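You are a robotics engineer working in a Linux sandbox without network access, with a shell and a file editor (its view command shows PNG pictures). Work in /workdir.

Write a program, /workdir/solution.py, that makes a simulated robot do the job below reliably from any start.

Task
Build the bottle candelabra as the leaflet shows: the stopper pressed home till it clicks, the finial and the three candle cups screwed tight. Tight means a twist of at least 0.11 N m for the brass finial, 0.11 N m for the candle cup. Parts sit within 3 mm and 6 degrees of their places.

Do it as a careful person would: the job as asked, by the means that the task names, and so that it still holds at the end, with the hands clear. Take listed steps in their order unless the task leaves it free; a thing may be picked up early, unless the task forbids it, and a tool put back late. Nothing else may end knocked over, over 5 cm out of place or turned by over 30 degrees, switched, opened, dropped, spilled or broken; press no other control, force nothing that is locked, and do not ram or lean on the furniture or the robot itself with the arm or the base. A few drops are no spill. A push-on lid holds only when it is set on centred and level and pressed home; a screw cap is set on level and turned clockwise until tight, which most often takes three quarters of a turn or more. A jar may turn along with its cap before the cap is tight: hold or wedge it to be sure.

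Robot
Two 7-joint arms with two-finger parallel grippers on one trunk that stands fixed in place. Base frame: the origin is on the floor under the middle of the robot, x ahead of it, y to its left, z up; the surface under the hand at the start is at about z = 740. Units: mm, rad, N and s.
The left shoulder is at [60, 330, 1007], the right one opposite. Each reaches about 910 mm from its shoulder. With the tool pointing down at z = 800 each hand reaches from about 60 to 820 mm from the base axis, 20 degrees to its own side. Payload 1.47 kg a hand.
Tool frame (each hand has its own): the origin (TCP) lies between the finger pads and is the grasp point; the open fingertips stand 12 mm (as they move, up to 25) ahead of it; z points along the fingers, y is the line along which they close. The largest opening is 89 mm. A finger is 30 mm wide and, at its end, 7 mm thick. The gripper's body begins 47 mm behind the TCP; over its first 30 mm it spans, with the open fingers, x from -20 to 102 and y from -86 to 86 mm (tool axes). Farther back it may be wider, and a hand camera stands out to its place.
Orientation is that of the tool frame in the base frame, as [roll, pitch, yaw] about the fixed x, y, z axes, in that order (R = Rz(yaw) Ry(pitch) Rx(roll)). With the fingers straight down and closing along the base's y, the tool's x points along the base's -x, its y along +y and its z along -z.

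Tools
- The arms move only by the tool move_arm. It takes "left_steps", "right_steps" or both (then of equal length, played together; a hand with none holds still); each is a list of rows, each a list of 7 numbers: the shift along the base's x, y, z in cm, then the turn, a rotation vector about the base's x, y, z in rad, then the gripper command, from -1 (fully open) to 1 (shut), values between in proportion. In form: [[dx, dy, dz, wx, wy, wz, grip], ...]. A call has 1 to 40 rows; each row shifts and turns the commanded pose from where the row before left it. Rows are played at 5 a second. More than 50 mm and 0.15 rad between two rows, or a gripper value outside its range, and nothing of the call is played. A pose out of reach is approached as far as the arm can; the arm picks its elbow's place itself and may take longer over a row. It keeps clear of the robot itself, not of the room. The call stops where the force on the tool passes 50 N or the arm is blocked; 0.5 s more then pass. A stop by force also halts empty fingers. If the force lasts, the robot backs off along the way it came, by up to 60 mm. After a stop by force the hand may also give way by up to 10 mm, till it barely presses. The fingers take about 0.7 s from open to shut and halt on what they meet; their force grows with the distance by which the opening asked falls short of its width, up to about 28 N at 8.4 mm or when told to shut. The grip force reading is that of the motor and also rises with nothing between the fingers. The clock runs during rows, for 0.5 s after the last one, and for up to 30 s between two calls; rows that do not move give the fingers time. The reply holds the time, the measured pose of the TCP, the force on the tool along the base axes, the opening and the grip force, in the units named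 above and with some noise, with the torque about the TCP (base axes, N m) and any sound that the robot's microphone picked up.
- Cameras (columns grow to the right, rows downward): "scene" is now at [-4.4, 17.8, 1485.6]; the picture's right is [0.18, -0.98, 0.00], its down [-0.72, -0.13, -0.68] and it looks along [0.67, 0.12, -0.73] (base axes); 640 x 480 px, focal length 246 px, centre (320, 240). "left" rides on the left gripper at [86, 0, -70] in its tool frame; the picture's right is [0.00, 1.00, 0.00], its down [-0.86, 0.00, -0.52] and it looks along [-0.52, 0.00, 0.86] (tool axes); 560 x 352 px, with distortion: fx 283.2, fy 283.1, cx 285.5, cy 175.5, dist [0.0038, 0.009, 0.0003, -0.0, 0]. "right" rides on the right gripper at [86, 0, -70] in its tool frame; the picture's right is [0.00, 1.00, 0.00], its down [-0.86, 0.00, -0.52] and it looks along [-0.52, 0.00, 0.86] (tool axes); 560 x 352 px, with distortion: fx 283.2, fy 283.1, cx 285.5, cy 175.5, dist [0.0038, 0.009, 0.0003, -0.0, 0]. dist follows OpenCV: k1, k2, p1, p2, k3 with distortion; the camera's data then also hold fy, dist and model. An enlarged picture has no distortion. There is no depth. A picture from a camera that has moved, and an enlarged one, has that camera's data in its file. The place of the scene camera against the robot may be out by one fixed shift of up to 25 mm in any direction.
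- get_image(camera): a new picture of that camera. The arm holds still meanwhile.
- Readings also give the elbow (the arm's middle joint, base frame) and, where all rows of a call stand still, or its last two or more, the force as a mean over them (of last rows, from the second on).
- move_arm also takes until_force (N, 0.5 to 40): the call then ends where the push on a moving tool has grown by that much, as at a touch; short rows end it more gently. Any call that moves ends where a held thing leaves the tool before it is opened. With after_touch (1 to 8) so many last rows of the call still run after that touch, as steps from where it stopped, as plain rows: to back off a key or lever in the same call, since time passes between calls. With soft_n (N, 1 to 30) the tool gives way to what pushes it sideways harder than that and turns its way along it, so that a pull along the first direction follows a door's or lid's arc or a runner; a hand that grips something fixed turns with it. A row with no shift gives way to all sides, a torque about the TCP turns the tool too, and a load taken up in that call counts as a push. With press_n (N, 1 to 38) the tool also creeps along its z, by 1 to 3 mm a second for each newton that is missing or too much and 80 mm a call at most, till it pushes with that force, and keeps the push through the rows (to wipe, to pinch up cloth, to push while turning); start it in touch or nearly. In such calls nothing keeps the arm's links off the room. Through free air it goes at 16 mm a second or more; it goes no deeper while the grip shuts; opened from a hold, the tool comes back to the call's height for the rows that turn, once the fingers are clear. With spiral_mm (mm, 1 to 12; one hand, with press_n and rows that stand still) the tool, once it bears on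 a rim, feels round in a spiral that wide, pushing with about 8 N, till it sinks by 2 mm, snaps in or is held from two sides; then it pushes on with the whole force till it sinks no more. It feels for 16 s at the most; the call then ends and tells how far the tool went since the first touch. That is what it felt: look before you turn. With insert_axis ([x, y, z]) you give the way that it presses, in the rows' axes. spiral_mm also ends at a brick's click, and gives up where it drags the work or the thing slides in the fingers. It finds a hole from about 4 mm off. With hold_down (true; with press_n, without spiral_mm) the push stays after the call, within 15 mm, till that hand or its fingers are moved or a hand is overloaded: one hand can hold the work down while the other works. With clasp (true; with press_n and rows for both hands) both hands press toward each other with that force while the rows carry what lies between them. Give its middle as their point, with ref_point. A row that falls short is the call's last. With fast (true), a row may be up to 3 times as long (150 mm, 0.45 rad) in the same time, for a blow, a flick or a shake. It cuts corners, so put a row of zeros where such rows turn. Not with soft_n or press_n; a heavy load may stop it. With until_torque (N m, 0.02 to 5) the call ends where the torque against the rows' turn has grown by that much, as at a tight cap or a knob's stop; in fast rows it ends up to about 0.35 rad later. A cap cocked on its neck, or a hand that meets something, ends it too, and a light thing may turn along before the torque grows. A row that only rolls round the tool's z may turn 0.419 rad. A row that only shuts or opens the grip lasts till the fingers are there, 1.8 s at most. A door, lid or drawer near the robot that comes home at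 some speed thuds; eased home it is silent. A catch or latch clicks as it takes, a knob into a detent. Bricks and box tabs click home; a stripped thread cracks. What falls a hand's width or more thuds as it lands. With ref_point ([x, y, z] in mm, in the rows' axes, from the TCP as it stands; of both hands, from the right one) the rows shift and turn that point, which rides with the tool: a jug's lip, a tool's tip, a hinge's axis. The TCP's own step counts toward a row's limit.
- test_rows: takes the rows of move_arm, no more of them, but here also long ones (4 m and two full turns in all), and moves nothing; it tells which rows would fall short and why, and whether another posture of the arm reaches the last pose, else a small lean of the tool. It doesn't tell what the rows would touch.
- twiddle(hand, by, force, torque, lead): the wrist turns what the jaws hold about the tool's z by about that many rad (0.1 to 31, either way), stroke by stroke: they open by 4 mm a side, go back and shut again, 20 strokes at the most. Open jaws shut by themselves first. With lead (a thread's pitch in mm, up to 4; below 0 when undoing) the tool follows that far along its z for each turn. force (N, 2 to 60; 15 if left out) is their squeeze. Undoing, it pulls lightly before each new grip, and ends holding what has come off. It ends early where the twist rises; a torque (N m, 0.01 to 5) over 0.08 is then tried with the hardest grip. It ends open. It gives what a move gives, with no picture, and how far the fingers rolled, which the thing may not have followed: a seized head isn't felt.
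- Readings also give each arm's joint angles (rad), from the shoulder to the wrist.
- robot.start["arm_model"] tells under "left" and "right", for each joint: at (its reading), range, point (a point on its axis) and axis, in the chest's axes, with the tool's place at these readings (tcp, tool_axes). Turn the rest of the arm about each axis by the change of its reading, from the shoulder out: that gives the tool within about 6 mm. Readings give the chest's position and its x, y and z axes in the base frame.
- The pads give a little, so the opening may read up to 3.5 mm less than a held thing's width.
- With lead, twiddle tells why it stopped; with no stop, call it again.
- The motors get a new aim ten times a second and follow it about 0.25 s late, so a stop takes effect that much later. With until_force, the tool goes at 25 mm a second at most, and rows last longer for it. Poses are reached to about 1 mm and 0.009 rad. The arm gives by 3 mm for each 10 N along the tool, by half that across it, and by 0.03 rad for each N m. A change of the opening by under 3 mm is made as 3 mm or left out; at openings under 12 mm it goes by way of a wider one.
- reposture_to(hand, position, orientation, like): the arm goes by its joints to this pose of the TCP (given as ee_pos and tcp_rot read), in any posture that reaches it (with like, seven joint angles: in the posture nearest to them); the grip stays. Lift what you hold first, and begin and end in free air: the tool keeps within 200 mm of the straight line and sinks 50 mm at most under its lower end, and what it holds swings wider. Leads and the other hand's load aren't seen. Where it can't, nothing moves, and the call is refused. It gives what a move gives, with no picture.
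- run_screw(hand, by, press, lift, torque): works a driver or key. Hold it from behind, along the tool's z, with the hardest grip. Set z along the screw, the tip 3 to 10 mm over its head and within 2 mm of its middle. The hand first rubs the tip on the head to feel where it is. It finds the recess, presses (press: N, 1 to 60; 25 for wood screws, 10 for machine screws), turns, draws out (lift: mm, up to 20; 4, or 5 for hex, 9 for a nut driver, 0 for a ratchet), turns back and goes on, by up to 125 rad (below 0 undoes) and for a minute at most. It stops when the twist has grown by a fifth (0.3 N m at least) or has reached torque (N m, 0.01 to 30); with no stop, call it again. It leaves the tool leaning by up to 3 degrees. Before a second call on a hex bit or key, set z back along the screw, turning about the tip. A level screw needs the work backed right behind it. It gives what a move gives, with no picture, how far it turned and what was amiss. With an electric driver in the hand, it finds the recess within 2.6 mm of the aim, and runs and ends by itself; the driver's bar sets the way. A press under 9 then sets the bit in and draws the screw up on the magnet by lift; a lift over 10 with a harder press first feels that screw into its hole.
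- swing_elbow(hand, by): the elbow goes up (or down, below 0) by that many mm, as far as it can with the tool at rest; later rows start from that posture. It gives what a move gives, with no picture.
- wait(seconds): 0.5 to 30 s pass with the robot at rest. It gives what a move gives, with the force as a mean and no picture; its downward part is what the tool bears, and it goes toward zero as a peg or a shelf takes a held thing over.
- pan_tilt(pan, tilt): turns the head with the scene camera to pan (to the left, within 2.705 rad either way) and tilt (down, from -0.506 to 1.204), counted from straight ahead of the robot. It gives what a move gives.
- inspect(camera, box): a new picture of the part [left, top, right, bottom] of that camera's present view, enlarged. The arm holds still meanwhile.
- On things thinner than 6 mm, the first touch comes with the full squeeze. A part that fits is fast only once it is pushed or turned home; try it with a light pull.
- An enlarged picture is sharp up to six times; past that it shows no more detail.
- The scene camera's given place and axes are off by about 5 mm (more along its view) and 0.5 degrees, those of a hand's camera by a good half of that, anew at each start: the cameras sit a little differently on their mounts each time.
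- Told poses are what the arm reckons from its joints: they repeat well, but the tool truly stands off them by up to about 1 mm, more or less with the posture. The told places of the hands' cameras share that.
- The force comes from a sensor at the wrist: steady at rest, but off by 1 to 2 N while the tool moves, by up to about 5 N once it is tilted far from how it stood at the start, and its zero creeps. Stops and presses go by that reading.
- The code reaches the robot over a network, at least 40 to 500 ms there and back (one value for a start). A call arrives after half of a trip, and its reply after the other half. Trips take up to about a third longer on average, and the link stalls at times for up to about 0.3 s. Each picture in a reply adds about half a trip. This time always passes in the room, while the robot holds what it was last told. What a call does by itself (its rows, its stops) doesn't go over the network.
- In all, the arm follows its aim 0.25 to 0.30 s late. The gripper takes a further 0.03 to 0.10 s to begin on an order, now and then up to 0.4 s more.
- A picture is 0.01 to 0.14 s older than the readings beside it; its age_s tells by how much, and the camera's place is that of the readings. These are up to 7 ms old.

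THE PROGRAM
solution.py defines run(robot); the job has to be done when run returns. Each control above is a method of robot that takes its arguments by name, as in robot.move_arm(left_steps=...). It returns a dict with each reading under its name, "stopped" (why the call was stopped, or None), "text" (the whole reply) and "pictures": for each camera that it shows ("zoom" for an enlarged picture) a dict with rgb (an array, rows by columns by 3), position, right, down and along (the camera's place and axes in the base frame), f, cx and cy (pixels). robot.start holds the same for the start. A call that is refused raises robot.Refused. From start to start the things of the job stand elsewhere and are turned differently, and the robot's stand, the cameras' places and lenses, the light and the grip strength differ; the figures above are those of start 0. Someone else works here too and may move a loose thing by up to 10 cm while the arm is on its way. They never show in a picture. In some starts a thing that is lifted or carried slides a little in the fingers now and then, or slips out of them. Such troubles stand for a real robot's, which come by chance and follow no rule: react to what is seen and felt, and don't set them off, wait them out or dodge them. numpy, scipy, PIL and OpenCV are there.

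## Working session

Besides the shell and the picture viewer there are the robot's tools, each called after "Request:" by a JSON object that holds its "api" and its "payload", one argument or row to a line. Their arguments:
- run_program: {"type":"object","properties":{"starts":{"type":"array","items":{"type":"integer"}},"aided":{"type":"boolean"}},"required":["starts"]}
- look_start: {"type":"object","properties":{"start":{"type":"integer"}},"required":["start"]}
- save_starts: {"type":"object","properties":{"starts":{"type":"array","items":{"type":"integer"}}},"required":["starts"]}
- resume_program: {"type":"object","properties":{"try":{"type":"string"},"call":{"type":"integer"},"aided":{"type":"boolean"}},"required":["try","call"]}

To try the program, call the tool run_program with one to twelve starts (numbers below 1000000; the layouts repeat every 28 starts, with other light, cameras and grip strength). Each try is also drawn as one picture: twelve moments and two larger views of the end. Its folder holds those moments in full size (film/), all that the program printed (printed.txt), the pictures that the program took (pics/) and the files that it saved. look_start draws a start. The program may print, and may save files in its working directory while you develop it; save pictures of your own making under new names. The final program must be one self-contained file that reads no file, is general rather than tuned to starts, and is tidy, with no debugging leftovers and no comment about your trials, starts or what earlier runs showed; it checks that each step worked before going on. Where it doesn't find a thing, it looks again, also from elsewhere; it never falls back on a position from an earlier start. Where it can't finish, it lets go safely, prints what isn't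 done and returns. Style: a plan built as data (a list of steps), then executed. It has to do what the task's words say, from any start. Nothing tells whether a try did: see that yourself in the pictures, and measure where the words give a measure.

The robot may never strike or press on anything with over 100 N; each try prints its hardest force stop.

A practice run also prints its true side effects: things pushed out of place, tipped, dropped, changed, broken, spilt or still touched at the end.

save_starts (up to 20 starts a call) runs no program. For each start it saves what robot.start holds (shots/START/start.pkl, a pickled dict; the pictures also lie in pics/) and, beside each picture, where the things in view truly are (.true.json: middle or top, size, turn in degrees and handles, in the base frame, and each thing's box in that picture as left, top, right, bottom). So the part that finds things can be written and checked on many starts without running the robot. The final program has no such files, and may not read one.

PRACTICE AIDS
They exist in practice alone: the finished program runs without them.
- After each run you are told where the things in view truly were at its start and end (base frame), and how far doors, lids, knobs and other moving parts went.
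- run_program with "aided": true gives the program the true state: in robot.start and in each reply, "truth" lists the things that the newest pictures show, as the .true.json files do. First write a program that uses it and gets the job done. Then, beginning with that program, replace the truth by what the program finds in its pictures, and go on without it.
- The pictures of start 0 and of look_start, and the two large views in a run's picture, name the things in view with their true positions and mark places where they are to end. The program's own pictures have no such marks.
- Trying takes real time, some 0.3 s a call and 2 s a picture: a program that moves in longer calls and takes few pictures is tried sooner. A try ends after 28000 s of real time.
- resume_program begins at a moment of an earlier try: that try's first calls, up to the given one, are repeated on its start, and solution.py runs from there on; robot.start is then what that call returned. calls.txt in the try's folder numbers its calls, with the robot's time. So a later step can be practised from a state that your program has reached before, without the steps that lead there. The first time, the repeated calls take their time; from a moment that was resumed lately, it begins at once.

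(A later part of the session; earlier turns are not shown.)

Request:
{"api": "run_program", "payload": {
  "starts": [1,7,9,10],
  "aided": true
}}

```text
start 1: the program ran to its end; ended at 1155 s after 521 calls; force stops 0; side effects: none; picture: runs/028_start1/film.png
truly, at the start (base frame, mm): small banded bottle middle [710.0, 210.0, 824.0], turned 0.0 degrees; three-armed bracket middle [663.0, 315.0, 775.0], turned -90.0 degrees; drip pan middle [575.0, -65.0, 754.0], turned 0.0 degrees; short red candle middle [725.0, -80.0, 784.0], turned 0.0 degrees; drip pan middle [575.0, -143.0, 754.0], turned 0.0 degrees; short red candle middle [725.0, -145.0, 784.0], turned 0.0 degrees; drip pan middle [575.0, -221.0, 754.0], turned 0.0 degrees; short red candle middle [725.0, -210.0, 784.0], turned 0.0 degrees; brass stopper middle [575.0, 205.0, 779.0], turned 0.0 degrees; brass finial middle [570.0, 135.0, 765.0], turned 0.0 degrees; candle cup middle [647.0, -75.0, 765.0], turned 0.0 degrees; candle cup middle [647.0, -145.0, 765.0], turned 0.0 degrees; candle cup middle [647.0, -215.0, 765.0], turned 0.0 degrees; work board middle [650.0, 70.0, 756.0], turned -90.0 degrees; iron foot middle [685.0, 70.0, 766.0], turned -90.0 degrees
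truly, at the end (base frame, mm): small banded bottle middle [685.0, 71.0, 834.0], turned -11.0 degrees; three-armed bracket middle [703.0, 71.0, 939.0], turned -90.0 degrees; drip pan middle [649.0, 9.0, 954.0], turned -7.0 degrees; short red candle middle [757.0, 70.0, 999.0], turned -36.0 degrees; drip pan middle [757.0, 71.0, 954.0], turned -20.0 degrees; short red candle middle [649.0, 133.0, 999.0], turned 52.0 degrees; drip pan middle [650.0, 133.0, 954.0], turned 25.0 degrees; short red candle middle [649.0, 8.0, 999.0], turned 20.0 degrees; brass stopper middle [685.0, 71.0, 915.0], turned 22.0 degrees; brass finial middle [685.0, 71.0, 953.0], turned 81.0 degrees; candle cup middle [757.0, 71.0, 968.0], turned 10.0 degrees; candle cup middle [649.0, 133.0, 968.0], turned 68.0 degrees; candle cup middle [649.0, 8.0, 968.0], turned 52.0 degrees; folded yellow t-shirt middle [668.0, 608.0, 771.0], turned -89.0 degrees; tea towel middle [677.0, -489.0, 761.0], its own corners [[565.0, -495.0, 741.0], [656.0, -537.0, 741.0], [805.0, -512.0, 741.0], [662.0, -516.0, 799.0]], 20% lying open; folded yellow t-shirt middle [679.0, 601.0, 750.0], turned -91.0 degrees
Trying to set pan 1 on its stud: the pan is not where it was seen.
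The candelabra is built.

start 7: the program ran to its end; ended at 1412 s after 533 calls; force stops 0; side effects: none; picture: runs/028_start7/film.png
truly, at the start (base frame, mm): small banded bottle middle [710.0, 210.0, 824.0], turned 0.0 degrees; three-armed bracket middle [663.0, 315.0, 775.0], turned -90.0 degrees; drip pan middle [575.0, -65.0, 754.0], turned 0.0 degrees; short red candle middle [725.0, -80.0, 784.0], turned 0.0 degrees; drip pan middle [575.0, -143.0, 754.0], turned 0.0 degrees; short red candle middle [725.0, -145.0, 784.0], turned 0.0 degrees; drip pan middle [575.0, -221.0, 754.0], turned 0.0 degrees; short red candle middle [725.0, -210.0, 784.0], turned 0.0 degrees; brass stopper middle [575.0, 205.0, 779.0], turned 0.0 degrees; brass finial middle [570.0, 135.0, 765.0], turned 0.0 degrees; candle cup middle [647.0, -75.0, 765.0], turned 0.0 degrees; candle cup middle [647.0, -145.0, 765.0], turned 0.0 degrees; candle cup middle [647.0, -215.0, 765.0], turned 0.0 degrees; work board middle [650.0, 70.0, 756.0], turned -90.0 degrees; iron foot middle [685.0, 70.0, 766.0], turned -90.0 degrees
truly, at the end (base frame, mm): small banded bottle middle [685.0, 70.0, 834.0], turned -13.0 degrees; three-armed bracket middle [703.0, 70.0, 939.0], turned -91.0 degrees; drip pan middle [757.0, 70.0, 954.0], turned -12.0 degrees; short red candle middle [757.0, 69.0, 999.0], turned -35.0 degrees; drip pan middle [650.0, 134.0, 954.0], turned 18.0 degrees; short red candle middle [650.0, 133.0, 999.0], turned 51.0 degrees; drip pan middle [648.0, 9.0, 954.0], turned 18.0 degrees; short red candle middle [648.0, 8.0, 999.0], turned 20.0 degrees; brass stopper middle [685.0, 70.0, 915.0], turned 5.0 degrees; brass finial middle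 [685.0, 70.0, 953.0], turned 153.0 degrees; candle cup middle [757.0, 69.0, 968.0], turned 11.0 degrees; candle cup middle [650.0, 133.0, 968.0], turned 63.0 degrees; candle cup middle [648.0, 9.0, 968.0], turned 52.0 degrees; folded yellow t-shirt middle [668.0, 608.0, 771.0], turned -89.0 degrees; tea towel middle [677.0, -489.0, 761.0], its own corners [[565.0, -495.0, 741.0], [656.0, -537.0, 741.0], [805.0, -512.0, 741.0], [662.0, -516.0, 799.0]], 20% lying open; folded yellow t-shirt middle [679.0, 601.0, 750.0], turned -91.0 degrees
Trying to screw cup 1 tight: the fingers missed the cup.
Going clear: the right hand did not get there: stopped in row 10 (right hand): the arm was blocked; the commanded pose is now the measured one.
Going clear: the right hand did not get there: stopped in row 2 (right hand): the arm was blocked; the commanded pose is now the measured one.
Going clear: the right hand did not get there: stopped in row 2 (right hand): the arm was blocked; the commanded pose is now the measured one.
Trying to screw cup 1 tight: the fingers missed the cup.
The candelabra is built.

start 9: the program ran to its end; ended at 1462 s after 849 calls; force stops 0; side effects: none; picture: runs/028_start9/film.png
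truly, at the start (base frame, mm): small banded bottle middle [710.0, 210.0, 824.0], turned 0.0 degrees; three-armed bracket middle [663.0, 315.0, 775.0], turned -90.0 degrees; drip pan middle [575.0, -65.0, 754.0], turned 0.0 degrees; short red candle middle [725.0, -80.0, 784.0], turned 0.0 degrees; drip pan middle [575.0, -143.0, 754.0], turned 0.0 degrees; short red candle middle [725.0, -145.0, 784.0], turned 0.0 degrees; drip pan middle [575.0, -221.0, 754.0], turned 0.0 degrees; short red candle middle [725.0, -210.0, 784.0], turned 0.0 degrees; brass stopper middle [575.0, 205.0, 779.0], turned 0.0 degrees; brass finial middle [570.0, 135.0, 765.0], turned 0.0 degrees; candle cup middle [647.0, -75.0, 765.0], turned 0.0 degrees; candle cup middle [647.0, -145.0, 765.0], turned 0.0 degrees; candle cup middle [647.0, -215.0, 765.0], turned 0.0 degrees; work board middle [650.0, 70.0, 756.0], turned -90.0 degrees; iron foot middle [685.0, 70.0, 766.0], turned -90.0 degrees
truly, at the end (base frame, mm): small banded bottle middle [685.0, 69.0, 834.0], turned -14.0 degrees; three-armed bracket middle [703.0, 69.0, 939.0], turned -92.0 degrees; drip pan middle [757.0, 68.0, 954.0], turned -13.0 degrees; short red candle middle [756.0, 68.0, 999.0], turned -35.0 degrees; drip pan middle [650.0, 133.0, 954.0], turned 17.0 degrees; short red candle middle [650.0, 133.0, 999.0], turned 50.0 degrees; drip pan middle [647.0, 9.0, 954.0], turned 16.0 degrees; short red candle middle [647.0, 8.0, 999.0], turned 20.0 degrees; brass stopper middle [685.0, 69.0, 915.0], turned 20.0 degrees; brass finial middle [685.0, 69.0, 953.0], turned 171.0 degrees; candle cup middle [757.0, 67.0, 968.0], turned 3.0 degrees; candle cup middle [650.0, 133.0, 968.0], turned 47.0 degrees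; candle cup middle [647.0, 8.0, 968.0], turned 10.0 degrees; folded yellow t-shirt middle [668.0, 608.0, 771.0], turned -89.0 degrees; tea towel middle [677.0, -489.0, 761.0], its own corners [[565.0, -495.0, 741.0], [656.0, -537.0, 741.0], [805.0, -512.0, 741.0], [662.0, -516.0, 799.0]], 20% lying open; folded yellow t-shirt middle [679.0, 601.0, 750.0], turned -91.0 degrees
Trying to screw cup 1 tight: the fingers missed the cup.
Going clear: the right hand did not get there: stopped in row 10 (right hand): the arm was blocked (forearm on something outside); the commanded pose is now the measured one.
Trying to start cup 3 on its thread: the cup is not where it was seen.
The candelabra is built.

start 10: the program ran to its end; ended at 1238 s after 615 calls; force stops 0; side effects: none; picture: runs/028_start10/film.png
truly, at the start (base frame, mm): small banded bottle middle [710.0, 210.0, 824.0], turned 0.0 degrees; three-armed bracket middle [663.0, 315.0, 775.0], turned -90.0 degrees; drip pan middle [575.0, -65.0, 754.0], turned 0.0 degrees; short red candle middle [725.0, -80.0, 784.0], turned 0.0 degrees; drip pan middle [575.0, -143.0, 754.0], turned 0.0 degrees; short red candle middle [725.0, -145.0, 784.0], turned 0.0 degrees; drip pan middle [575.0, -221.0, 754.0], turned 0.0 degrees; short red candle middle [725.0, -210.0, 784.0], turned 0.0 degrees; brass stopper middle [575.0, 205.0, 779.0], turned 0.0 degrees; brass finial middle [570.0, 135.0, 765.0], turned 0.0 degrees; candle cup middle [647.0, -75.0, 765.0], turned 0.0 degrees; candle cup middle [647.0, -145.0, 765.0], turned 0.0 degrees; candle cup middle [647.0, -215.0, 765.0], turned 0.0 degrees; work board middle [650.0, 70.0, 756.0], turned -90.0 degrees; iron foot middle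 [685.0, 70.0, 766.0], turned -90.0 degrees
truly, at the end (base frame, mm): small banded bottle middle [684.0, 71.0, 834.0], turned -11.0 degrees; three-armed bracket middle [702.0, 71.0, 939.0], turned -90.0 degrees; drip pan middle [756.0, 72.0, 954.0], turned -11.0 degrees; short red candle middle [756.0, 71.0, 999.0], turned -36.0 degrees; drip pan middle [649.0, 133.0, 954.0], turned 5.0 degrees; short red candle middle [648.0, 133.0, 999.0], turned 51.0 degrees; drip pan middle [648.0, 9.0, 954.0], turned 17.0 degrees; short red candle middle [648.0, 8.0, 999.0], turned 20.0 degrees; brass stopper middle [684.0, 71.0, 915.0], turned 5.0 degrees; brass finial middle [684.0, 71.0, 953.0], turned 172.0 degrees; candle cup middle [756.0, 71.0, 968.0], turned 13.0 degrees; candle cup middle [648.0, 133.0, 968.0], turned 69.0 degrees; candle cup middle [649.0, 8.0, 968.0], turned 47.0 degrees; folded yellow t-shirt middle [668.0, 608.0, 771.0], turned -89.0 degrees; tea towel middle [677.0, -489.0, 761.0], its own corners [[565.0, -495.0, 741.0], [656.0, -537.0, 741.0], [805.0, -512.0, 741.0], [662.0, -516.0, 799.0]], 20% lying open; folded yellow t-shirt middle [679.0, 601.0, 750.0], turned -91.0 degrees
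Trying to screw cup 1 tight: the fingers missed the cup.
Going clear: the right hand did not get there: stopped in row 11 (right hand): the arm was blocked; the commanded pose is now the measured one.
Going clear: the right hand did not get there: stopped in row 2 (right hand): the arm was blocked (forearm on something outside); the commanded pose is now the measured one.
Trying to stand candle 1 in its cup: the candle does not sit on its place.
The candelabra is built.
```

```bash
cd /workdir; for s in 1 7; do echo START $s; grep -E "^==|reposture|travel r|MISHAP" runs/028_start$s/log.txt | sed 's/ e=\[[^]]*\]//; s/F=.*||//' | cut -c1-170 | head -48; done
```

```text
START 1
== 0 calibrate the hand cameras and raise the elbows (call 0, t 0)
#3 [4] reposture_to left p=[419.7 440.4 1039.7] E=[-137 338 1230] q=[-0.05 -0.89 -0.34 2.81 -0.04 0.49 -0.33] None
#6 [9] reposture_to right p=[419.6 -340.4 1039.9] E=[-149 -316 1218] q=[-0.06 -0.96 0.03 2.88 0.10 0.49 -0.11] None
== 1 find the foot and the parts (call 6, t 9)
#8 [13] travel r7 p=[485.7 -129.4 1029.8] az=-0.0/0 t=41.8  E=[-48 -263 1276] q=[-0.26 -0.56 0.76 2.55 0.04 0.36 0.51]
== 2 set the bottle into the foot (call 14, t 13)
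#15 [43] travel r7 p=[420.1 -339.6 1039.5] az=-0.0/0 t=41.9  E=[-149 -318 1219] q=[-0.05 -0.96 0.02 2.88 0.08 0.49 -0.09]
== 3 set the stopper into the bottle (call 34, t 68)
== 4 press the stopper home (call 51, t 91)
== 5 set the bracket on the stopper (call 65, t 106)
== 6 start the finial on its thread (call 85, t 133)
#96 [158] travel r13 p=[559.4 71.9 848.7] az=-0.4/-0 t=75.1  E=[-17 -43 992] q=[-1.14 -1.56 1.90 2.07 0.57 -0.09 1.14]
== 7 screw the finial tight (call 117, t 181)
== 8 square the bracket for the pans (call 138, t 315)
#141 [322] travel r13 p=[420.4 -340.0 1039.5] az=-0.3/0 t=42.3  E=[-149 -316 1218] q=[-0.06 -0.96 0.03 2.89 0.10 0.48 -0.10]
== 9 set pan 1 on its stud (call 143, t 325)
#145 [334] travel r12 p=[576.1 -66.6 828.6] az=41.7/42 t=42.2  E=[243 -343 1242] q=[2.88 -0.52 -2.40 2.35 0.14 -0.31 -0.60]
   MISHAP the pan is not where it was seen
#147 [339] travel r11 p=[419.4 -340.2 1039.5] az=-0.4/0 t=42.4  E=[-150 -309 1217] q=[-0.09 -0.96 0.06 2.89 0.15 0.48 -0.13]
#148 [343] travel r14 p=[726.8 17.0 1032.6] az=59.6/60 t=42.2  E=[247 -245 1223] q=[0.45 0.58 -0.09 1.30 0.71 0.76 -1.05]
#151 [350] travel r9 p=[485.2 -129.8 1029.8] az=-0.5/0 t=42.3  E=[7 -368 1297] q=[0.58 -0.40 -0.06 2.50 -0.82 0.52 1.15]
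#157 [374] travel r7 p=[550.6 -39.9 832.9] az=29.9/31 t=42.1  E=[218 -289 1256] q=[0.16 0.41 0.28 2.03 -2.45 0.02 2.30]
#159 [378] travel r5 p=[574.3 -143.2 828.6] az=49.7/50 t=42.3  E=[259 -421 1209] q=[-0.62 0.70 0.88 1.89 -3.02 -0.24 2.15]
#168 [393] travel r18 p=[724.7 54.1 1001.6] az=29.9/30 t=41.6  E=[298 -316 1185] q=[-0.12 0.82 0.93 1.38 -1.04 0.61 0.57]
== 10 set pan 2 on its stud (call 176, t 400)
#177 [406] travel r20 p=[570.7 -219.5 828.4] az=12.4/12 t=42.1  E=[189 -251 1264] q=[-2.37 -0.38 2.44 2.54 -0.52 -0.52 0.55]
#186 [420] travel r19 p=[622.3 112.2 1000.2] az=38.2/38 t=41.2  E=[163 -192 1250] q=[-2.08 -0.45 2.71 1.71 0.46 0.32 -0.32]
== 11 set pan 3 on its stud (call 196, t 429)
#197 [437] travel r17 p=[419.3 -340.6 1038.6] az=-0.1/0 t=42.5  E=[-108 -533 1145] q=[-2.38 1.23 2.47 2.80 -1.10 0.89 0.73]
#198 [441] reposture_to right p=[419.9 -339.9 1040.1] E=[-149 -319 1218] q=[-0.05 -0.96 0.02 2.88 0.08 0.49 -0.09] None
#212 [474] travel r10 p=[573.6 -144.3 828.3] az=19.9/20 t=42.1  E=[205 -292 1264] q=[0.18 0.35 0.22 2.49 0.20 -0.44 -0.20]
#218 [482] travel r11 p=[618.5 -8.7 1001.0] az=29.6/30 t=41.6  E=[145 -264 1285] q=[0.78 0.20 -0.26 2.04 0.16 0.18 -0.12]
== 12 start cup 1 on its thread (call 228, t 491)
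#229 [496] travel r16 p=[645.4 -77.1 841.1] az=53.4/54 t=42.1  E=[245 -300 1238] q=[0.06 0.51 0.37 1.95 1.20 0.23 -1.72]
#238 [508] travel r15 p=[741.8 37.5 1011.8] az=64.8/65 t=42.3  E=[282 -258 1191] q=[0.27 0.73 0.21 1.14 0.50 0.78 -1.02]
== 13 screw cup 1 tight (call 262, t 538)
== 14 start cup 2 on its thread (call 306, t 675)
#310 [689] travel r20 p=[643.3 -143.5 841.3] az=2.8/3 t=42.1  E=[193 -196 1237] q=[0.97 0.54 -0.72 2.22 -0.34 -0.22 0.77]
#319 [705] travel r23 p=[638.7 98.4 1012.7] az=73.1/73 t=41.4  E=[223 -240 1239] q=[0.48 0.50 0.07 1.47 0.68 0.72 -1.16]
== 15 screw cup 2 tight (call 338, t 727)
== 16 start cup 3 on its thread (call 373, t 849)
#377 [862] travel r23 p=[642.1 -214.3 842.1] az=11.6/11 t=42.1  E=[230 -325 1252] q=[-0.11 0.44 0.45 2.27 0.65 -0.35 -0.68]
#386 [874] travel r18 p=[634.5 -25.0 1012.2] az=64.4/65 t=41.7  E=[170 -260 1275] q=[0.72 0.28 -0.38 1.79 0.94 0.74 -1.35]
== 17 screw cup 3 tight (call 409, t 901)
== 18 square the bracket for the candles (call 448, t 1032)
#452 [1040] travel r5 p=[633.4 37.0 1089.9] az=32.7/33 t=41.9  E=[153 -265 1282] q=[0.65 0.21 -0.09 1.75 0.04 0.45 -0.03]
#465 [1062] travel r2 p=[635.3 36.8 1089.7] az=32.7/33 t=41.9  E=[154 -264 1282] q=[0.65 0.22 -0.09 1.74 0.04 0.45 -0.03]
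== 19 stand candle 1 in its cup (call 466, t 1062)
START 7
== 0 calibrate the hand cameras and raise the elbows (call 0, t 0)
#3 [6] reposture_to left p=[420.2 439.9 1039.7] E=[-136 339 1230] q=[-0.04 -0.89 -0.34 2.81 -0.05 0.48 -0.33] None
#6 [12] reposture_to right p=[420.4 -339.8 1039.9] E=[-149 -316 1219] q=[-0.06 -0.96 0.03 2.88 0.10 0.48 -0.10] None
== 1 find the foot and the parts (call 6, t 12)
#8 [18] travel r7 p=[484.5 -129.8 1030.1] az=0.1/0 t=42.0  E=[-50 -264 1276] q=[-0.25 -0.56 0.75 2.55 0.04 0.36 0.51]
#16 [56] travel r7 p=[514.8 -234.7 833.5] az=11.8/12 t=42.1  E=[153 -255 1280] q=[-2.09 -0.29 2.18 2.75 -0.46 -0.58 0.47]
== 2 set the bottle into the foot (call 17, t 56)
#18 [62] travel r8 p=[419.1 -340.2 1039.7] az=0.2/0 t=42.0  E=[-0 -483 1255] q=[-2.10 0.73 2.61 2.47 2.17 -0.85 -2.14]
#19 [66] reposture_to right p=[419.4 -340.0 1040.0] E=[-150 -315 1218] q=[-0.07 -0.96 0.04 2.88 0.10 0.49 -0.10] None
== 3 set the stopper into the bottle (call 39, t 103)
== 4 press the stopper home (call 57, t 135)
== 5 set the bracket on the stopper (call 74, t 161)
== 6 start the finial on its thread (call 93, t 199)
#104 [225] travel r13 p=[560.4 70.8 848.2] az=-0.1/-0 t=74.7  E=[-15 -42 996] q=[-1.15 -1.55 1.92 2.07 0.59 -0.10 1.10]
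== 7 screw the finial tight (call 125, t 261)
== 8 square the bracket for the pans (call 149, t 410)
#152 [418] travel r13 p=[419.4 -339.6 1039.9] az=-0.2/0 t=42.3  E=[-151 -314 1217] q=[-0.07 -0.96 0.04 2.89 0.11 0.48 -0.11]
== 9 set pan 1 on its stud (call 154, t 422)
#156 [432] travel r12 p=[573.3 -67.7 828.6] az=42.1/42 t=42.2  E=[241 -343 1243] q=[2.88 -0.52 -2.40 2.37 0.14 -0.32 -0.60]
#165 [450] travel r19 p=[725.4 51.7 1000.6] az=30.0/30 t=42.0  E=[294 -312 1190] q=[3.05 -0.79 -2.27 1.39 -0.99 0.57 0.55]
== 10 set pan 2 on its stud (call 173, t 461)
#174 [468] travel r19 p=[572.2 -145.3 830.7] az=19.5/20 t=41.9  E=[226 -456 1220] q=[2.26 -0.69 -1.99 2.27 -2.12 0.41 1.60]
#183 [485] travel r17 p=[619.5 110.3 1000.2] az=38.2/38 t=41.7  E=[282 -336 1205] q=[2.90 -0.76 -1.97 1.65 -1.23 0.61 0.73]
== 11 set pan 3 on its stud (call 193, t 500)
#194 [506] travel r21 p=[571.8 -221.7 828.1] az=12.1/12 t=42.0  E=[194 -476 1229] q=[2.06 -0.65 -1.96 2.33 -2.18 0.38 1.68]
#201 [520] travel r11 p=[617.7 -10.0 1000.2] az=30.2/30 t=41.4  E=[237 -409 1233] q=[2.45 -0.66 -1.77 1.94 -1.26 0.56 0.82]
== 12 start cup 1 on its thread (call 211, t 533)
#212 [540] travel r16 p=[644.4 -79.0 841.3] az=53.2/53 t=42.1  E=[289 -484 1118] q=[2.38 -1.11 -1.97 1.94 -1.36 0.34 0.17]
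#221 [556] travel r15 p=[740.9 36.2 1013.0] az=64.6/65 t=40.8  E=[339 -347 1109] q=[2.90 -1.19 -1.73 1.09 -0.91 0.94 -0.38]
== 13 screw cup 1 tight (call 241, t 590)
   MISHAP the fingers missed the cup
#251 [614] travel r15 p=[549.1 -179.0 1022.6] az=30.0/0 t=42.4  E=[121 -550 1198] q=[1.62 -0.93 -1.22 2.37 -1.28 0.66 0.59]
   MISHAP the right hand did not get there: stopped in row 10 (right hand): the arm was blocked; the commanded pose is now the measured one
#252 [615] travel r7 p=[544.0 -178.8 1024.2] az=29.6/0 t=42.3  E=[117 -551 1198] q=[1.61 -0.93 -1.20 2.38 -1.28 0.67 0.60]
   MISHAP the right hand did not get there: stopped in row 2 (right hand): the arm was blocked; the commanded pose is now the measured one
#253 [617] travel r7 p=[538.1 -185.2 1024.0] az=28.4/0 t=42.4  E=[107 -552 1199] q=[1.57 -0.93 -1.18 2.41 -1.29 0.67 0.62]
   MISHAP the right hand did not get there: stopped in row 2 (right hand): the arm was blocked; the commanded pose is now the measured one
#254 [621] travel r11 p=[754.0 64.5 1000.1] az=64.7/65 t=41.8  E=[346 -312 1087] q=[3.02 -1.27 -1.70 0.93 -0.99 0.96 -0.40]
   MISHAP the fingers missed the cup
#263 [644] travel r17 p=[420.9 -340.2 1039.6] az=0.2/0 t=41.8  E=[-87 -560 1126] q=[0.88 -1.29 -0.71 2.77 -1.16 1.01 0.78]
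#264 [646] reposture_to right p=[420.5 -339.7 1039.9] E=[-149 -315 1219] q=[-0.06 -0.96 0.03 2.88 0.11 0.48 -0.11] None hardest press of base, trunk or arm so far: 35 N s
#268 [660] travel r16 p=[753.7 63.3 1000.5] az=64.8/65 t=41.9  E=[290 -221 1162] q=[0.46 0.84 -0.09 0.96 0.71 0.87 -1.05]
== 14 start cup 2 on its thread (call 314, t 819)
#318 [830] travel r11 p=[484.8 -130.9 1029.3] az=0.3/0 t=41.8  E=[76 -459 1275] q=[1.41 -0.57 -0.76 2.45 -1.20 0.83 1.36]
#324 [856] reposture_to left p=[419.6 439.3 1039.9] E=[-137 338 1230] q=[-0.05 -0.89 -0.34 2.81 -0.04 0.49 -0.33] None hardest press of base, trunk or arm so far: 35 N st
#325 [859] travel r9 p=[642.4 -146.1 840.8] az=2.5/2 t=41.7  E=[197 -197 1236] q=[0.97 0.56 -0.80 2.16 -0.81 -0.22 1.21]
#332 [875] travel r23 p=[638.2 96.7 1012.5] az=72.9/73 t=41.1  E=[234 -261 1238] q=[0.29 0.51 0.32 1.49 0.51 0.67 -1.07]
== 15 screw cup 2 tight (call 354, t 911)
```

```bash
cd /workdir && f(){ sed 's/ || E=.*//; s/ hardest press.*far: [0-9]* *//; s/stops so far: [0-9]*//' | cut -c1-${1:-200}; }; awk '/^== 11/{f=1} /^== 12/{f=0} f' runs/028_start1/log.txt | grep -v "settle" | f 170 | head -30;  awk '/^== 13/{f=1} /^== 14/{f=0} f' runs/028_start1/log.txt | f 150
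```

```text
== 11 set pan 3 on its stud (call 196, t 429)
#197 [437] travel r17 p=[419.3 -340.6 1038.6] e=[-0.7 -0.6 -1.4] az=-0.1/0 t=42.5 F=[-0.8 0.1 0.5] T=[-0.02 -0.03 -0.03] w=71.0  
#198 [441] reposture_to right p=[419.9 -339.9 1040.1] E=[-149 -319 1218] q=[-0.05 -0.96 0.02 2.88 0.08 0.49 -0.09] None
#199 [447] travel l20 p=[602.4 -13.1 823.0] e=[0.5 -0.1 -1.3] az=12.8/13 t=-0.1 F=[-0.1 -0.2 0.1] T=[0.04 -0.01 0.00] w=58.9  
   L38 pick_up PAN m=0.99 p=[601.5 -12.0 748.5] d=[-0.4 1.0 -0.3] lean=0.1 yaw=0.1 tool=[-0.5 -1.2 74.5] | true [602 -12] z[749 760] yaw -2.0 tilt 0
#203 [451] descend l10 p=[601.7 -12.2 774.0] e=[0.2 -0.2 -0.0] az=12.4/13 t=0.0 F=[0.1 -0.3 0.1] T=[0.04 0.02 0.00] w=58.9  
   L39 pick_up PAN m=0.91 p=[601.5 -11.8 748.5] d=[0.1 0.2 0.0] lean=0.2 yaw=0.1 tool=[-0.1 -0.5 25.5] | true [602 -12] z[749 760] yaw -2.0 tilt 0
#205 [454] pick_up l1 p=[601.9 -12.1 774.3] e=[0.4 -0.1 0.3] az=12.4/13 t=0.0 F=[0.1 -0.1 0.2] T=[0.00 0.02 0.00] w=48.0  
#206 [455] fetch l4 p=[601.7 -11.9 824.4] e=[0.2 0.1 0.4] az=12.4/13 t=-0.1 F=[0.1 -0.1 -0.1] T=[0.01 0.01 -0.01] w=48.0   | true [602 -12] z[799 810] yaw -2.0 tilt 0
   L40 fetch PAN m=0.93 p=[601.6 -11.9 798.7] d=[0.3 -0.4 0.1] lean=0.2 yaw=0.1 tool=[-0.1 -0.0 25.7] | true [602 -12] z[799 810] yaw -2.0 tilt 0
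#208 [461] travel l16 p=[576.9 -142.4 800.4] e=[-0.5 0.0 0.1] az=-2.7/-2 t=0.2 F=[0.2 -0.1 -0.1] T=[0.01 0.04 0.01] w=48.0   | true [577 -143] z[775 786] yaw -17.0 tilt 0
#209 [464] descend l13 p=[577.8 -142.5 774.8] e=[0.4 -0.1 0.5] az=-2.7/-2 t=0.2 F=[0.1 0.0 0.0] T=[0.00 0.02 0.00] w=48.0   | true [578 -143] z[749 761] yaw -17.0 tilt 0
#210 [465] put_down l1 p=[577.8 -142.4 774.8] e=[0.4 0.0 0.5] az=-2.7/-2 t=0.2 F=[0.1 0.0 0.0] T=[-0.01 0.02 0.00] w=60.1  
#211 [471] travel l22 p=[419.9 439.7 1039.6] e=[-0.1 -0.3 -0.4] az=-0.4/0 t=42.1 F=[0.1 -0.1 0.0] T=[0.03 -0.02 0.02] w=60.1  
#212 [474] travel r10 p=[573.6 -144.3 828.3] e=[-0.3 -0.3 -0.6] az=19.9/20 t=42.1 F=[-1.0 -0.1 0.4] T=[-0.02 -0.07 -0.05] w=71.0  
   L41 pick_up PAN m=1.00 p=[579.6 -144.5 750.3] d=[1.8 -1.8 1.2] lean=0.3 yaw=-15.0 tool=[-48.2 1.9 61.6] | true [578 -143] z[749 760] yaw -17.0 tilt 0
#215 [477] descend r10 p=[575.9 -145.8 780.4] e=[0.2 0.1 0.4] az=19.9/20 t=41.7 F=[-0.8 0.2 0.5] T=[-0.05 -0.04 -0.07] w=71.0  
   L42 pick_up PAN m=1.00 p=[579.3 -144.8 750.1] d=[-0.3 -0.3 -0.2] lean=0.2 yaw=-15.0 tool=[-17.5 0.4 25.0] | true [578 -143] z[749 760] yaw -17.0 tilt 0
#217 [479] pick_up r1 p=[576.0 -145.9 780.6] e=[0.3 -0.0 0.6] az=19.9/20 t=41.7 F=[-0.8 0.2 0.3] T=[-0.04 -0.05 -0.06] w=48.0  
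#218 [482] travel r11 p=[618.5 -8.7 1001.0] e=[0.2 -0.3 0.7] az=29.6/30 t=41.6 F=[-0.9 0.3 0.2] T=[-0.04 -0.06 -0.09] w=48.0   | true [620 -5] z[969 980] yaw -8.0 tilt 1
   L43 line_up PAN m=0.95 p=[621.6 -7.0 970.4] d=[0.0 0.2 -0.1] lean=0.3 yaw=-5.3 tool=[-17.6 0.1 25.2] | true [620 -6] z[969 980] yaw -8.0 tilt 1
   L44 line_up STUD m=0.78 p=[648.8 8.2 923.0] d=[-0.3 -0.8 2.2] lean=0.2 yaw=-0.4 tool=[-25.9 0.4 81.4] | true [648 10] z[920 958] yaw -92.0 tilt 0
#221 [485] line_up r2 p=[645.9 6.1 1002.6] e=[0.2 -0.2 0.0] az=29.6/30 t=41.5 F=[-0.8 0.2 0.1] T=[-0.04 -0.06 -0.07] w=48.0   | true [648 9] z[970 982] yaw -8.0 tilt 1
#226 [490] descend r9 p=[644.9 6.8 981.3] e=[-0.8 0.5 -0.2] az=29.8/30 t=41.7 F=[-0.6 0.0 0.8] T=[-0.03 -0.04 -0.05] w=48.0   | true [647 10] z[949 960] yaw -8.0 tilt 0
#227 [491] set_on r1 p=[645.0 6.9 981.3] e=[-0.7 0.6 -0.2] az=29.8/30 t=41.7 F=[-0.6 0.1 0.3] T=[-0.04 -0.03 -0.06] w=71.0  
   L45 set_on PAN m=0.99 p=[648.2 8.6 950.8] d=[0.2 -0.0 0.1] lean=0.4 yaw=-5.0 tool=[-17.5 0.2 25.2] | true [647 10] z[949 960] yaw -8.0 tilt 0
== 13 screw cup 1 tight (call 262, t 538)
   L52 screw_tight CUP m=0.99 p=[759.4 69.4 956.7] d=[1.8 -1.2 -0.8] lean=0.5 yaw=-0.3 tool=[-25.3 -0.5 37.2] | true [759 69] z[955 988] yaw -64.0 til
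#264 [540] settle r1 p=[753.3 70.1 998.9] e=[-0.9 -0.1 -0.5] az=-10.2/-10 t=42.5 F=[-1.0 0.2 0.4] T=[-0.03 -0.08 -0.02] w=37.4  
#265 [541] settle r1 p=[754.4 70.4 999.3] e=[0.2 0.2 -0.1] az=-10.6/-10 t=42.0 F=[-0.8 0.3 0.5] T=[-0.04 -0.04 -0.03] w=37.4  
#266 [545] screw_tight r13 p=[758.2 64.5 1000.0] e=[0.7 0.1 0.6] az=69.5/70 t=41.9 F=[-0.9 -0.1 0.2] T=[-0.14 -0.13 -0.10] w=25.4  
#267 [548] screw_tight r11 p=[754.5 70.1 999.9] e=[0.3 -0.1 0.8] az=-10.5/-10 t=41.7 F=[-0.2 -0.3 1.5] T=[-0.03 -0.08 -0.02] w=25.4  
#268 [552] screw_tight r13 p=[758.0 64.2 1000.1] e=[0.5 -0.2 1.0] az=69.8/70 t=41.8 F=[-0.5 0.1 1.0] T=[-0.12 -0.08 -0.09] w=26.1  
#269 [555] screw_tight r11 p=[754.4 70.0 1000.6] e=[0.2 -0.2 1.7] az=-10.5/-10 t=41.7 F=[0.1 0.0 3.4] T=[-0.10 0.04 -0.03] w=26.1  
#270 [559] screw_tight r13 p=[757.7 64.4 999.5] e=[0.2 0.0 0.6] az=69.7/70 t=41.6 F=[-0.8 0.5 0.3] T=[-0.10 -0.11 -0.11] w=25.7  
#271 [562] screw_tight r11 p=[754.5 70.0 999.7] e=[0.3 -0.2 1.0] az=-10.5/-10 t=41.6 F=[-0.5 -0.4 0.6] T=[-0.04 -0.04 -0.01] w=25.7  
#272 [566] screw_tight r13 p=[758.0 64.6 999.1] e=[0.5 0.2 0.4] az=69.4/70 t=41.9 F=[-1.1 0.4 0.3] T=[-0.11 -0.10 -0.11] w=25.4  
#273 [570] screw_tight r11 p=[754.4 70.0 999.4] e=[0.2 -0.2 0.9] az=-10.3/-10 t=41.8 F=[-0.2 -0.5 0.4] T=[-0.08 -0.12 -0.02] w=25.4  
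#274 [574] screw_tight r13 p=[757.7 64.6 999.0] e=[0.2 0.2 0.5] az=69.8/70 t=41.6 F=[-0.8 0.5 0.1] T=[-0.06 -0.11 -0.10] w=25.7  
#275 [577] screw_tight r11 p=[754.6 70.3 999.1] e=[0.4 0.1 0.9] az=-10.5/-10 t=41.6 F=[0.1 -0.2 1.2] T=[-0.07 -0.10 -0.02] w=25.7  
#276 [581] screw_tight r13 p=[757.8 64.5 998.6] e=[0.3 0.1 0.4] az=69.8/70 t=41.5 F=[-0.9 0.5 0.3] T=[-0.09 -0.11 -0.12] w=26.1  
#277 [584] screw_tight r11 p=[754.1 70.6 999.3] e=[-0.1 0.4 1.3] az=-10.5/-10 t=41.8 F=[-0.2 0.1 1.1] T=[0.01 -0.01 -0.04] w=26.1  
#278 [588] screw_tight r13 p=[757.7 64.0 998.6] e=[0.2 -0.4 0.6] az=69.7/70 t=41.8 F=[-1.1 0.1 0.9] T=[-0.07 -0.09 -0.13] w=25.4  
#279 [591] screw_tight r11 p=[754.6 70.3 999.4] e=[0.4 0.1 1.6] az=-10.4/-10 t=41.7 F=[-0.9 -0.2 3.0] T=[-0.06 -0.01 0.00] w=25.4  
#280 [596] screw_tight r13 p=[757.8 64.4 999.2] e=[0.3 0.0 1.4] az=69.6/70 t=41.7 F=[-0.5 0.4 0.9] T=[-0.05 -0.07 -0.08] w=25.7  
#281 [598] screw_tight r11 p=[754.6 70.0 999.6] e=[0.4 -0.2 2.0] az=-10.3/-10 t=41.7 F=[-0.3 -0.2 2.1] T=[-0.01 -0.17 0.01] w=25.7  
#282 [602] screw_tight r13 p=[758.2 64.1 998.1] e=[0.7 -0.3 0.5] az=69.6/70 t=41.9 F=[-0.8 0.3 0.1] T=[-0.09 -0.12 -0.09] w=26.1  
#283 [606] screw_tight r11 p=[754.5 70.4 998.7] e=[0.3 0.2 1.3] az=-10.4/-10 t=41.7 F=[0.2 -0.2 1.7] T=[-0.05 -0.16 -0.02] w=26.1  
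#284 [610] screw_tight r13 p=[758.1 64.8 997.6] e=[0.6 0.4 0.2] az=70.0/70 t=41.7 F=[-0.9 0.3 0.4] T=[-0.12 -0.12 -0.11] w=25.4  
#285 [613] screw_tight r11 p=[755.0 70.1 998.2] e=[0.8 -0.1 1.1] az=-10.5/-10 t=41.5 F=[-1.0 0.1 0.4] T=[0.00 -0.06 -0.02] w=25.4  
#286 [617] screw_tight r13 p=[758.0 65.0 997.4] e=[0.5 0.6 0.3] az=69.7/70 t=41.8 F=[-0.9 1.0 0.4] T=[-0.11 -0.09 -0.12] w=25.7  
#287 [621] screw_tight r11 p=[754.5 70.2 998.1] e=[0.3 -0.0 1.2] az=-10.4/-10 t=41.7 F=[0.1 0.2 0.3] T=[0.01 -0.14 -0.04] w=25.7  
#288 [625] screw_tight r13 p=[758.3 64.4 997.1] e=[0.8 0.0 0.2] az=69.9/70 t=41.5 F=[-0.9 0.4 0.3] T=[-0.13 -0.10 -0.11] w=26.1  
#289 [628] screw_tight r11 p=[754.7 70.0 997.7] e=[0.5 -0.2 1.0] az=-10.4/-10 t=41.5 F=[-1.0 -0.1 0.5] T=[-0.05 -0.05 -0.04] w=26.1  
#290 [632] screw_tight r13 p=[757.9 64.3 997.8] e=[0.4 -0.1 1.1] az=69.6/70 t=41.9 F=[-0.9 0.5 0.8] T=[-0.15 -0.10 -0.12] w=25.4  
#291 [635] screw_tight r11 p=[754.1 69.9 998.3] e=[-0.1 -0.3 1.8] az=-10.5/-10 t=41.8 F=[-0.2 -0.5 2.8] T=[-0.10 -0.12 -0.02] w=25.4  
#292 [640] screw_tight r13 p=[757.9 64.7 997.2] e=[0.4 0.3 0.7] az=69.7/70 t=41.8 F=[-1.0 0.5 -0.6] T=[-0.13 -0.14 -0.10] w=25.7  
#293 [643] screw_tight r11 p=[754.4 70.7 997.7] e=[0.2 0.5 1.5] az=-10.4/-10 t=41.7 F=[-1.4 0.3 -2.2] T=[0.04 0.08 -0.07] w=25.7  
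#294 [647] screw_tight r13 p=[757.9 64.4 998.4] e=[0.4 0.0 2.2] az=69.6/70 t=41.8 F=[-0.6 0.9 0.6] T=[-0.07 -0.07 -0.11] w=26.1  
#295 [650] screw_tight r11 p=[754.8 70.0 998.8] e=[0.6 -0.2 2.8] az=-10.3/-10 t=41.7 F=[0.1 0.0 2.6] T=[-0.07 0.05 -0.03] w=26.1  
#296 [655] screw_tight r13 p=[758.0 64.5 998.2] e=[0.5 0.1 2.2] az=69.9/70 t=41.6 F=[-0.5 0.3 2.3] T=[-0.10 -0.06 -0.12] w=25.7  
#297 [658] screw_tight r11 p=[754.8 69.5 998.6] e=[0.6 -0.7 2.8] az=-10.5/-10 t=41.8 F=[0.3 -0.1 4.2] T=[-0.14 0.07 -0.04] w=25.7  
#298 [662] screw_tight r13 p=[757.7 64.0 996.1] e=[0.2 -0.4 0.3] az=69.7/70 t=41.6 F=[-0.4 0.5 0.9] T=[-0.16 -0.06 -0.09] w=25.7  
#299 [665] screw_tight r11 p=[754.6 68.6 997.1] e=[0.4 -1.6 1.5] az=0.5/-10 t=41.6 F=[-1.0 0.5 1.4] T=[-0.06 -0.11 -0.16] w=25.4 row 10 (right hand): 
#300 [669] screw_tight r11 p=[758.0 64.5 995.7] e=[0.5 0.1 0.1] az=70.1/70 t=41.7 F=[-1.1 0.5 0.3] T=[-0.13 -0.08 -0.10] w=25.7  
#301 [670] tighten r1 p=[757.4 64.4 995.7] e=[0.2 -0.1 0.1] az=66.3/66 t=41.8 F=[-0.5 0.0 0.4] T=[-0.15 -0.08 0.05] w=25.7  
#302 [671] tighten r1 p=[757.3 64.6 995.7] e=[0.4 -0.1 0.1] az=62.3/62 t=41.8 F=[-0.7 -0.1 0.6] T=[-0.18 -0.10 0.02] w=25.7  
#303 [672] tighten r1 p=[756.9 64.7 995.9] e=[0.4 -0.1 0.3] az=58.3/58 t=42.0 F=[-0.4 0.2 0.4] T=[-0.06 -0.10 0.02] w=25.4  
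#304 [673] tighten r1 p=[756.4 64.8 995.9] e=[0.2 -0.3 0.3] az=54.6/54 t=42.1 F=[0.1 -0.2 2.4] T=[-0.14 -0.10 0.10] w=25.4  
#305 [674] tighten r1 p=[756.3 65.0 995.0] e=[0.1 -0.1 -0.6] az=54.1/54 t=42.0 F=[-0.9 0.7 0.4] T=[-0.13 -0.07 -0.14] w=37.4  
#306 [675] screw_tight r4 p=[754.7 66.9 995.5] e=[-0.1 0.2 -0.1] az=30.3/30 t=41.9 F=[-1.2 0.4 0.6] T=[-0.08 -0.08 -0.11] w=37.4  
```

```bash
cd /workdir && f(){ sed 's/ || E=.*//; s/ hardest press.*far: [0-9]* *//; s/stops so far: [0-9]*//' | cut -c1-${1:-200}; }; grep "^==" runs/028_start9/log.txt | cut -c1-70 | tr '\n' ';'; echo; awk '/^== 15/{f=1} /^== 16/{f=0} f' runs/028_start9/log.txt | sed 's/ p=\[[^]]*\] e=\[[^]]*\]//; s/ t=[0-9.]* F=\[[^]]*\]//' | f 90 | tail -n +22 | head -60;  awk '/^== 19/{f=1} /^== 20/{f=0} f' runs/028_start10/log.txt | grep -v settle | f 190
```

```text
== 0 calibrate the hand cameras and raise the elbows (call 0, t 0);== 1 find the foot and the parts (call 6, t 9);== 2 set the bottle into the foot (call 17, t 49);== 3 set the stopper into the bottle (call 39, t 87);== 4 press the stopper home (call 59, t 114);== 5 set the bracket on the stopper (call 74, t 131);== 6 start the finial on its thread (call 92, t 156);== 7 screw the finial tight (call 122, t 200);== 8 square the bracket for the pans (call 149, t 342);== 9 set pan 1 on its stud (call 154, t 352);== 10 set pan 2 on its stud (call 174, t 384);== 11 set pan 3 on its stud (call 192, t 412);== 12 start cup 1 on its thread (call 212, t 439);== 13 screw cup 1 tight (call 241, t 482);== 14 start cup 2 on its thread (call 394, t 742);== 15 screw cup 2 tight (call 438, t 819);== 16 start cup 3 on its thread (call 588, t 1042);== 17 screw cup 3 tight (call 634, t 1137);== 18 square the bracket for the candles (call 782, t 1356);== 19 stand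 candle 1 in its cup (call 787, t 1366);== 20 stand candle 2 in its cup (call 807, t 1395);== 21 stand candle 3 in its cup (call 824, t 1422);== 22 check the candelabra and go clear (call 842, t 1450);
#459 [850] tighten r1 az=45.3/45 T=[-0.09 -0.20 -0.17] w=37.6   
#460 [853] screw_tight r9 az=93.1/93 T=[-0.16 0.08 0.12] w=26.0   
#461 [857] screw_tight r15 az=-17.0/-17 T=[-0.09 -0.31 0.02] w=26.0 row 15 (right hand): t
#462 [862] screw_tight r17 az=93.3/93 T=[-0.14 0.11 0.14] w=26.0   
#463 [863] tighten r1 az=89.3/89 T=[-0.13 0.09 0.10] w=26.0   
#464 [864] tighten r1 az=85.2/85 T=[-0.10 0.07 0.07] w=26.0   
#465 [865] tighten r1 az=81.0/81 T=[-0.16 0.03 0.07] w=26.0   
#466 [866] tighten r1 az=77.1/77 T=[-0.13 0.02 0.03] w=26.0   
#467 [867] tighten r1 az=73.2/73 T=[-0.14 -0.02 -0.01] w=26.0   
#468 [868] tighten r1 az=69.3/69 T=[-0.09 -0.08 -0.06] w=26.0   
#469 [868] tighten r1 az=65.1/65 T=[-0.08 -0.07 -0.06] w=26.0   
#470 [869] tighten r1 az=61.2/61 T=[-0.08 -0.12 -0.07] w=26.0   
#471 [870] tighten r1 az=57.1/57 T=[-0.03 -0.12 -0.08] w=26.0   
#472 [871] tighten r1 az=53.3/53 T=[-0.11 -0.16 -0.14] w=26.0   
#473 [872] tighten r1 az=48.9/49 T=[-0.08 -0.11 -0.11] w=26.0   
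#474 [873] tighten r1 az=45.3/45 T=[-0.08 -0.21 -0.13] w=26.0   
#475 [874] tighten r1 az=45.3/45 T=[-0.08 -0.18 -0.14] w=36.7   
#476 [877] screw_tight r9 az=93.1/93 T=[-0.16 0.08 0.09] w=25.3   
#477 [881] screw_tight r15 az=-15.4/-17 T=[-0.06 -0.40 0.02] w=25.3 row 15 (right hand): t
#478 [886] screw_tight r16 az=93.2/93 T=[-0.14 0.08 0.11] w=26.0   
#479 [887] tighten r1 az=89.5/89 T=[-0.10 0.01 0.05] w=26.0   
#480 [888] tighten r1 az=85.4/85 T=[-0.15 0.02 0.01] w=26.0   
#481 [888] tighten r1 az=81.1/81 T=[-0.14 0.02 0.02] w=26.0   
#482 [889] tighten r1 az=77.3/77 T=[-0.08 -0.05 -0.04] w=26.0   
#483 [890] tighten r1 az=73.2/73 T=[-0.07 -0.07 -0.04] w=26.0   
#484 [891] tighten r1 az=69.4/69 T=[-0.02 -0.06 -0.08] w=26.0   
#485 [892] tighten r1 az=65.4/65 T=[-0.07 -0.11 -0.10] w=26.0   
#486 [893] tighten r1 az=61.4/61 T=[0.01 -0.14 -0.08] w=26.0   
#487 [894] tighten r1 az=57.2/57 T=[-0.12 -0.15 -0.11] w=26.0   
#488 [895] tighten r1 az=53.4/53 T=[-0.01 -0.23 -0.15] w=26.0   
#489 [896] tighten r1 az=49.0/49 T=[-0.07 -0.25 -0.16] w=26.0   
#490 [896] tighten r1 az=45.4/45 T=[-0.05 -0.24 -0.16] w=26.0   
#491 [898] tighten r1 az=45.3/45 T=[-0.04 -0.23 -0.17] w=36.7   
#492 [901] screw_tight r9 az=93.5/93 T=[-0.22 0.07 0.10] w=25.5   
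#493 [905] screw_tight r15 az=-16.5/-17 T=[-0.04 -0.38 0.04] w=25.5 row 15 (right hand): t
#494 [910] screw_tight r17 az=93.2/93 T=[-0.12 0.07 0.11] w=25.5   
#495 [911] tighten r1 az=89.3/89 T=[-0.21 0.04 0.07] w=25.5   
#496 [912] tighten r1 az=85.3/85 T=[-0.17 0.03 0.05] w=25.5   
#497 [912] tighten r1 az=81.4/81 T=[-0.14 -0.02 -0.01] w=25.5   
#498 [913] tighten r1 az=77.1/77 T=[-0.14 -0.07 -0.05] w=25.5   
#499 [914] tighten r1 az=73.3/73 T=[-0.09 -0.03 -0.04] w=25.5   
#500 [915] tighten r1 az=69.4/69 T=[-0.13 -0.07 -0.04] w=25.5   
#501 [916] tighten r1 az=65.2/65 T=[-0.10 -0.10 -0.07] w=25.5   
#502 [917] tighten r1 az=60.9/61 T=[-0.09 -0.13 -0.09] w=25.5   
#503 [918] tighten r1 az=57.3/57 T=[-0.12 -0.19 -0.14] w=25.5   
#504 [919] tighten r1 az=53.1/53 T=[-0.15 -0.20 -0.15] w=25.5   
#505 [920] tighten r1 az=49.3/49 T=[-0.11 -0.25 -0.22] w=25.5   
#506 [920] tighten r1 az=45.4/45 T=[-0.09 -0.29 -0.22] w=25.5   
#507 [922] tighten r1 az=45.4/45 T=[-0.09 -0.25 -0.21] w=37.6   
#508 [925] screw_tight r9 az=93.2/93 T=[-0.16 0.07 0.08] w=26.0   
#509 [928] screw_tight r15 az=-13.5/-17 T=[-0.08 -0.48 0.00] w=26.0 row 15 (right hand): t
#510 [933] screw_tight r16 az=93.4/93 T=[-0.19 0.07 0.11] w=25.3   
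#511 [934] tighten r1 az=89.5/89 T=[-0.14 0.12 0.07] w=25.3   
#512 [935] tighten r1 az=85.2/85 T=[-0.18 0.09 0.04] w=25.3   
#513 [936] tighten r1 az=81.5/81 T=[-0.18 0.04 0.02] w=25.3   
#514 [937] tighten r1 az=77.5/77 T=[-0.13 -0.02 -0.01] w=25.3   
#515 [938] tighten r1 az=73.3/73 T=[-0.13 -0.06 -0.04] w=25.3   
#516 [938] tighten r1 az=69.3/69 T=[-0.12 -0.12 -0.09] w=25.3   
#517 [939] tighten r1 az=65.1/65 T=[-0.06 -0.09 -0.08] w=25.3   
#518 [940] tighten r1 az=61.4/61 T=[-0.12 -0.12 -0.14] w=25.3   
== 19 stand candle 1 in its cup (call 549, t 1118)
#550 [1125] travel r13 p=[721.1 -84.0 862.1] e=[-0.3 0.1 0.1] az=66.1/66 t=41.8 F=[0.2 -0.1 -0.6] T=[0.05 -0.02 0.01] w=42.0 
   L64 pick_up CANDLE m=1.00 p=[724.5 -78.8 749.6] d=[1.0 0.3 1.0] lean=0.2 yaw=-0.0 tool=[-70.5 0.7 87.9] | true [725 -79] z[749 819] yaw 0.0 tilt 0
#553 [1129] descend r11 p=[722.7 -83.6 811.9] e=[0.3 0.2 -1.1] az=65.5/66 t=41.8 F=[0.3 0.0 -0.6] T=[0.06 -0.02 0.02] w=42.0 
   L65 pick_up CANDLE m=0.99 p=[724.9 -78.8 749.2] d=[0.3 0.0 -0.4] lean=0.3 yaw=-0.0 tool=[-37.9 -0.1 50.2] | true [725 -79] z[749 819] yaw 0.0 tilt 0
#555 [1131] pick_up r1 p=[722.7 -83.3 812.4] e=[0.3 0.5 -0.6] az=65.5/66 t=41.8 F=[0.5 0.1 -0.7] T=[0.05 -0.01 0.02] w=18.5 
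#556 [1134] travel r13 p=[723.1 53.6 1059.6] e=[-0.5 1.0 0.0] az=29.9/30 t=41.6 F=[-0.7 0.1 -1.8] T=[0.09 -0.24 -0.04] w=18.5 | true [728 56] z[996 1066] yaw -36.0 tilt 0
   L66 line_up CANDLE m=0.98 p=[727.4 56.5 996.5] d=[0.3 0.3 0.1] lean=0.4 yaw=-35.7 tool=[-38.1 -0.1 50.6] | true [728 55] z[996 1066] yaw -36.0 tilt 0
   L67 line_up CUP m=0.97 p=[754.7 71.7 951.7] d=[-0.7 0.9 0.7] lean=0.1 yaw=0.3 tool=[-44.4 0.5 104.9] | true [756 70] z[951 984] yaw 13.0 tilt 0
#559 [1137] line_up r2 p=[750.6 69.2 1059.5] e=[-0.0 0.0 -0.8] az=29.9/30 t=41.2 F=[-0.5 -0.1 -1.9] T=[0.08 -0.23 -0.02] w=18.5 | true [755 71] z[996 1066] yaw -36.0 tilt 1
#564 [1145] descend r16 p=[751.0 68.9 1028.3] e=[0.4 -0.3 -0.1] az=29.9/30 t=41.4 F=[0.3 -0.2 -1.3] T=[0.09 -0.26 -0.01] w=18.5 | true [755 71] z[965 1035] yaw -36.0 tilt 0
#565 [1146] set_on r1 p=[751.0 68.9 1028.1] e=[0.4 -0.3 -0.3] az=29.9/30 t=41.3 F=[-0.4 -0.1 -1.6] T=[0.10 -0.22 0.00] w=42.3 
   L68 set_on CANDLE m=0.48 FAIL p=[758.5 73.0 967.2] d=[3.4 1.4 2.0] lean=3.1 yaw=-35.7 tool=[-33.8 0.4 51.4] | true [756 71] z[964 1034] yaw -36.0 tilt 0
   MISHAP the candle does not sit on its place
#567 [1151] travel r15 p=[420.1 -339.9 1039.8] e=[0.1 0.1 -0.2] az=-0.1/0 t=42.0 F=[-0.9 0.2 -2.2] T=[0.00 -0.35 0.00] w=42.3 
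#568 [1155] travel r14 p=[724.6 16.7 1101.3] e=[0.2 -0.5 0.2] az=59.6/60 t=42.0 F=[0.2 -0.1 -0.7] T=[0.07 -0.03 0.02] w=88.9 
   L69 look_over CANDLE m=0.77 p=[752.6 67.6 965.0] d=[-2.9 -3.3 0.4] lean=3.4 yaw=0.2 tool=[-48.1 -1.0 140.1] | true [756 71] z[964 1034] yaw -36.0 tilt 0
```

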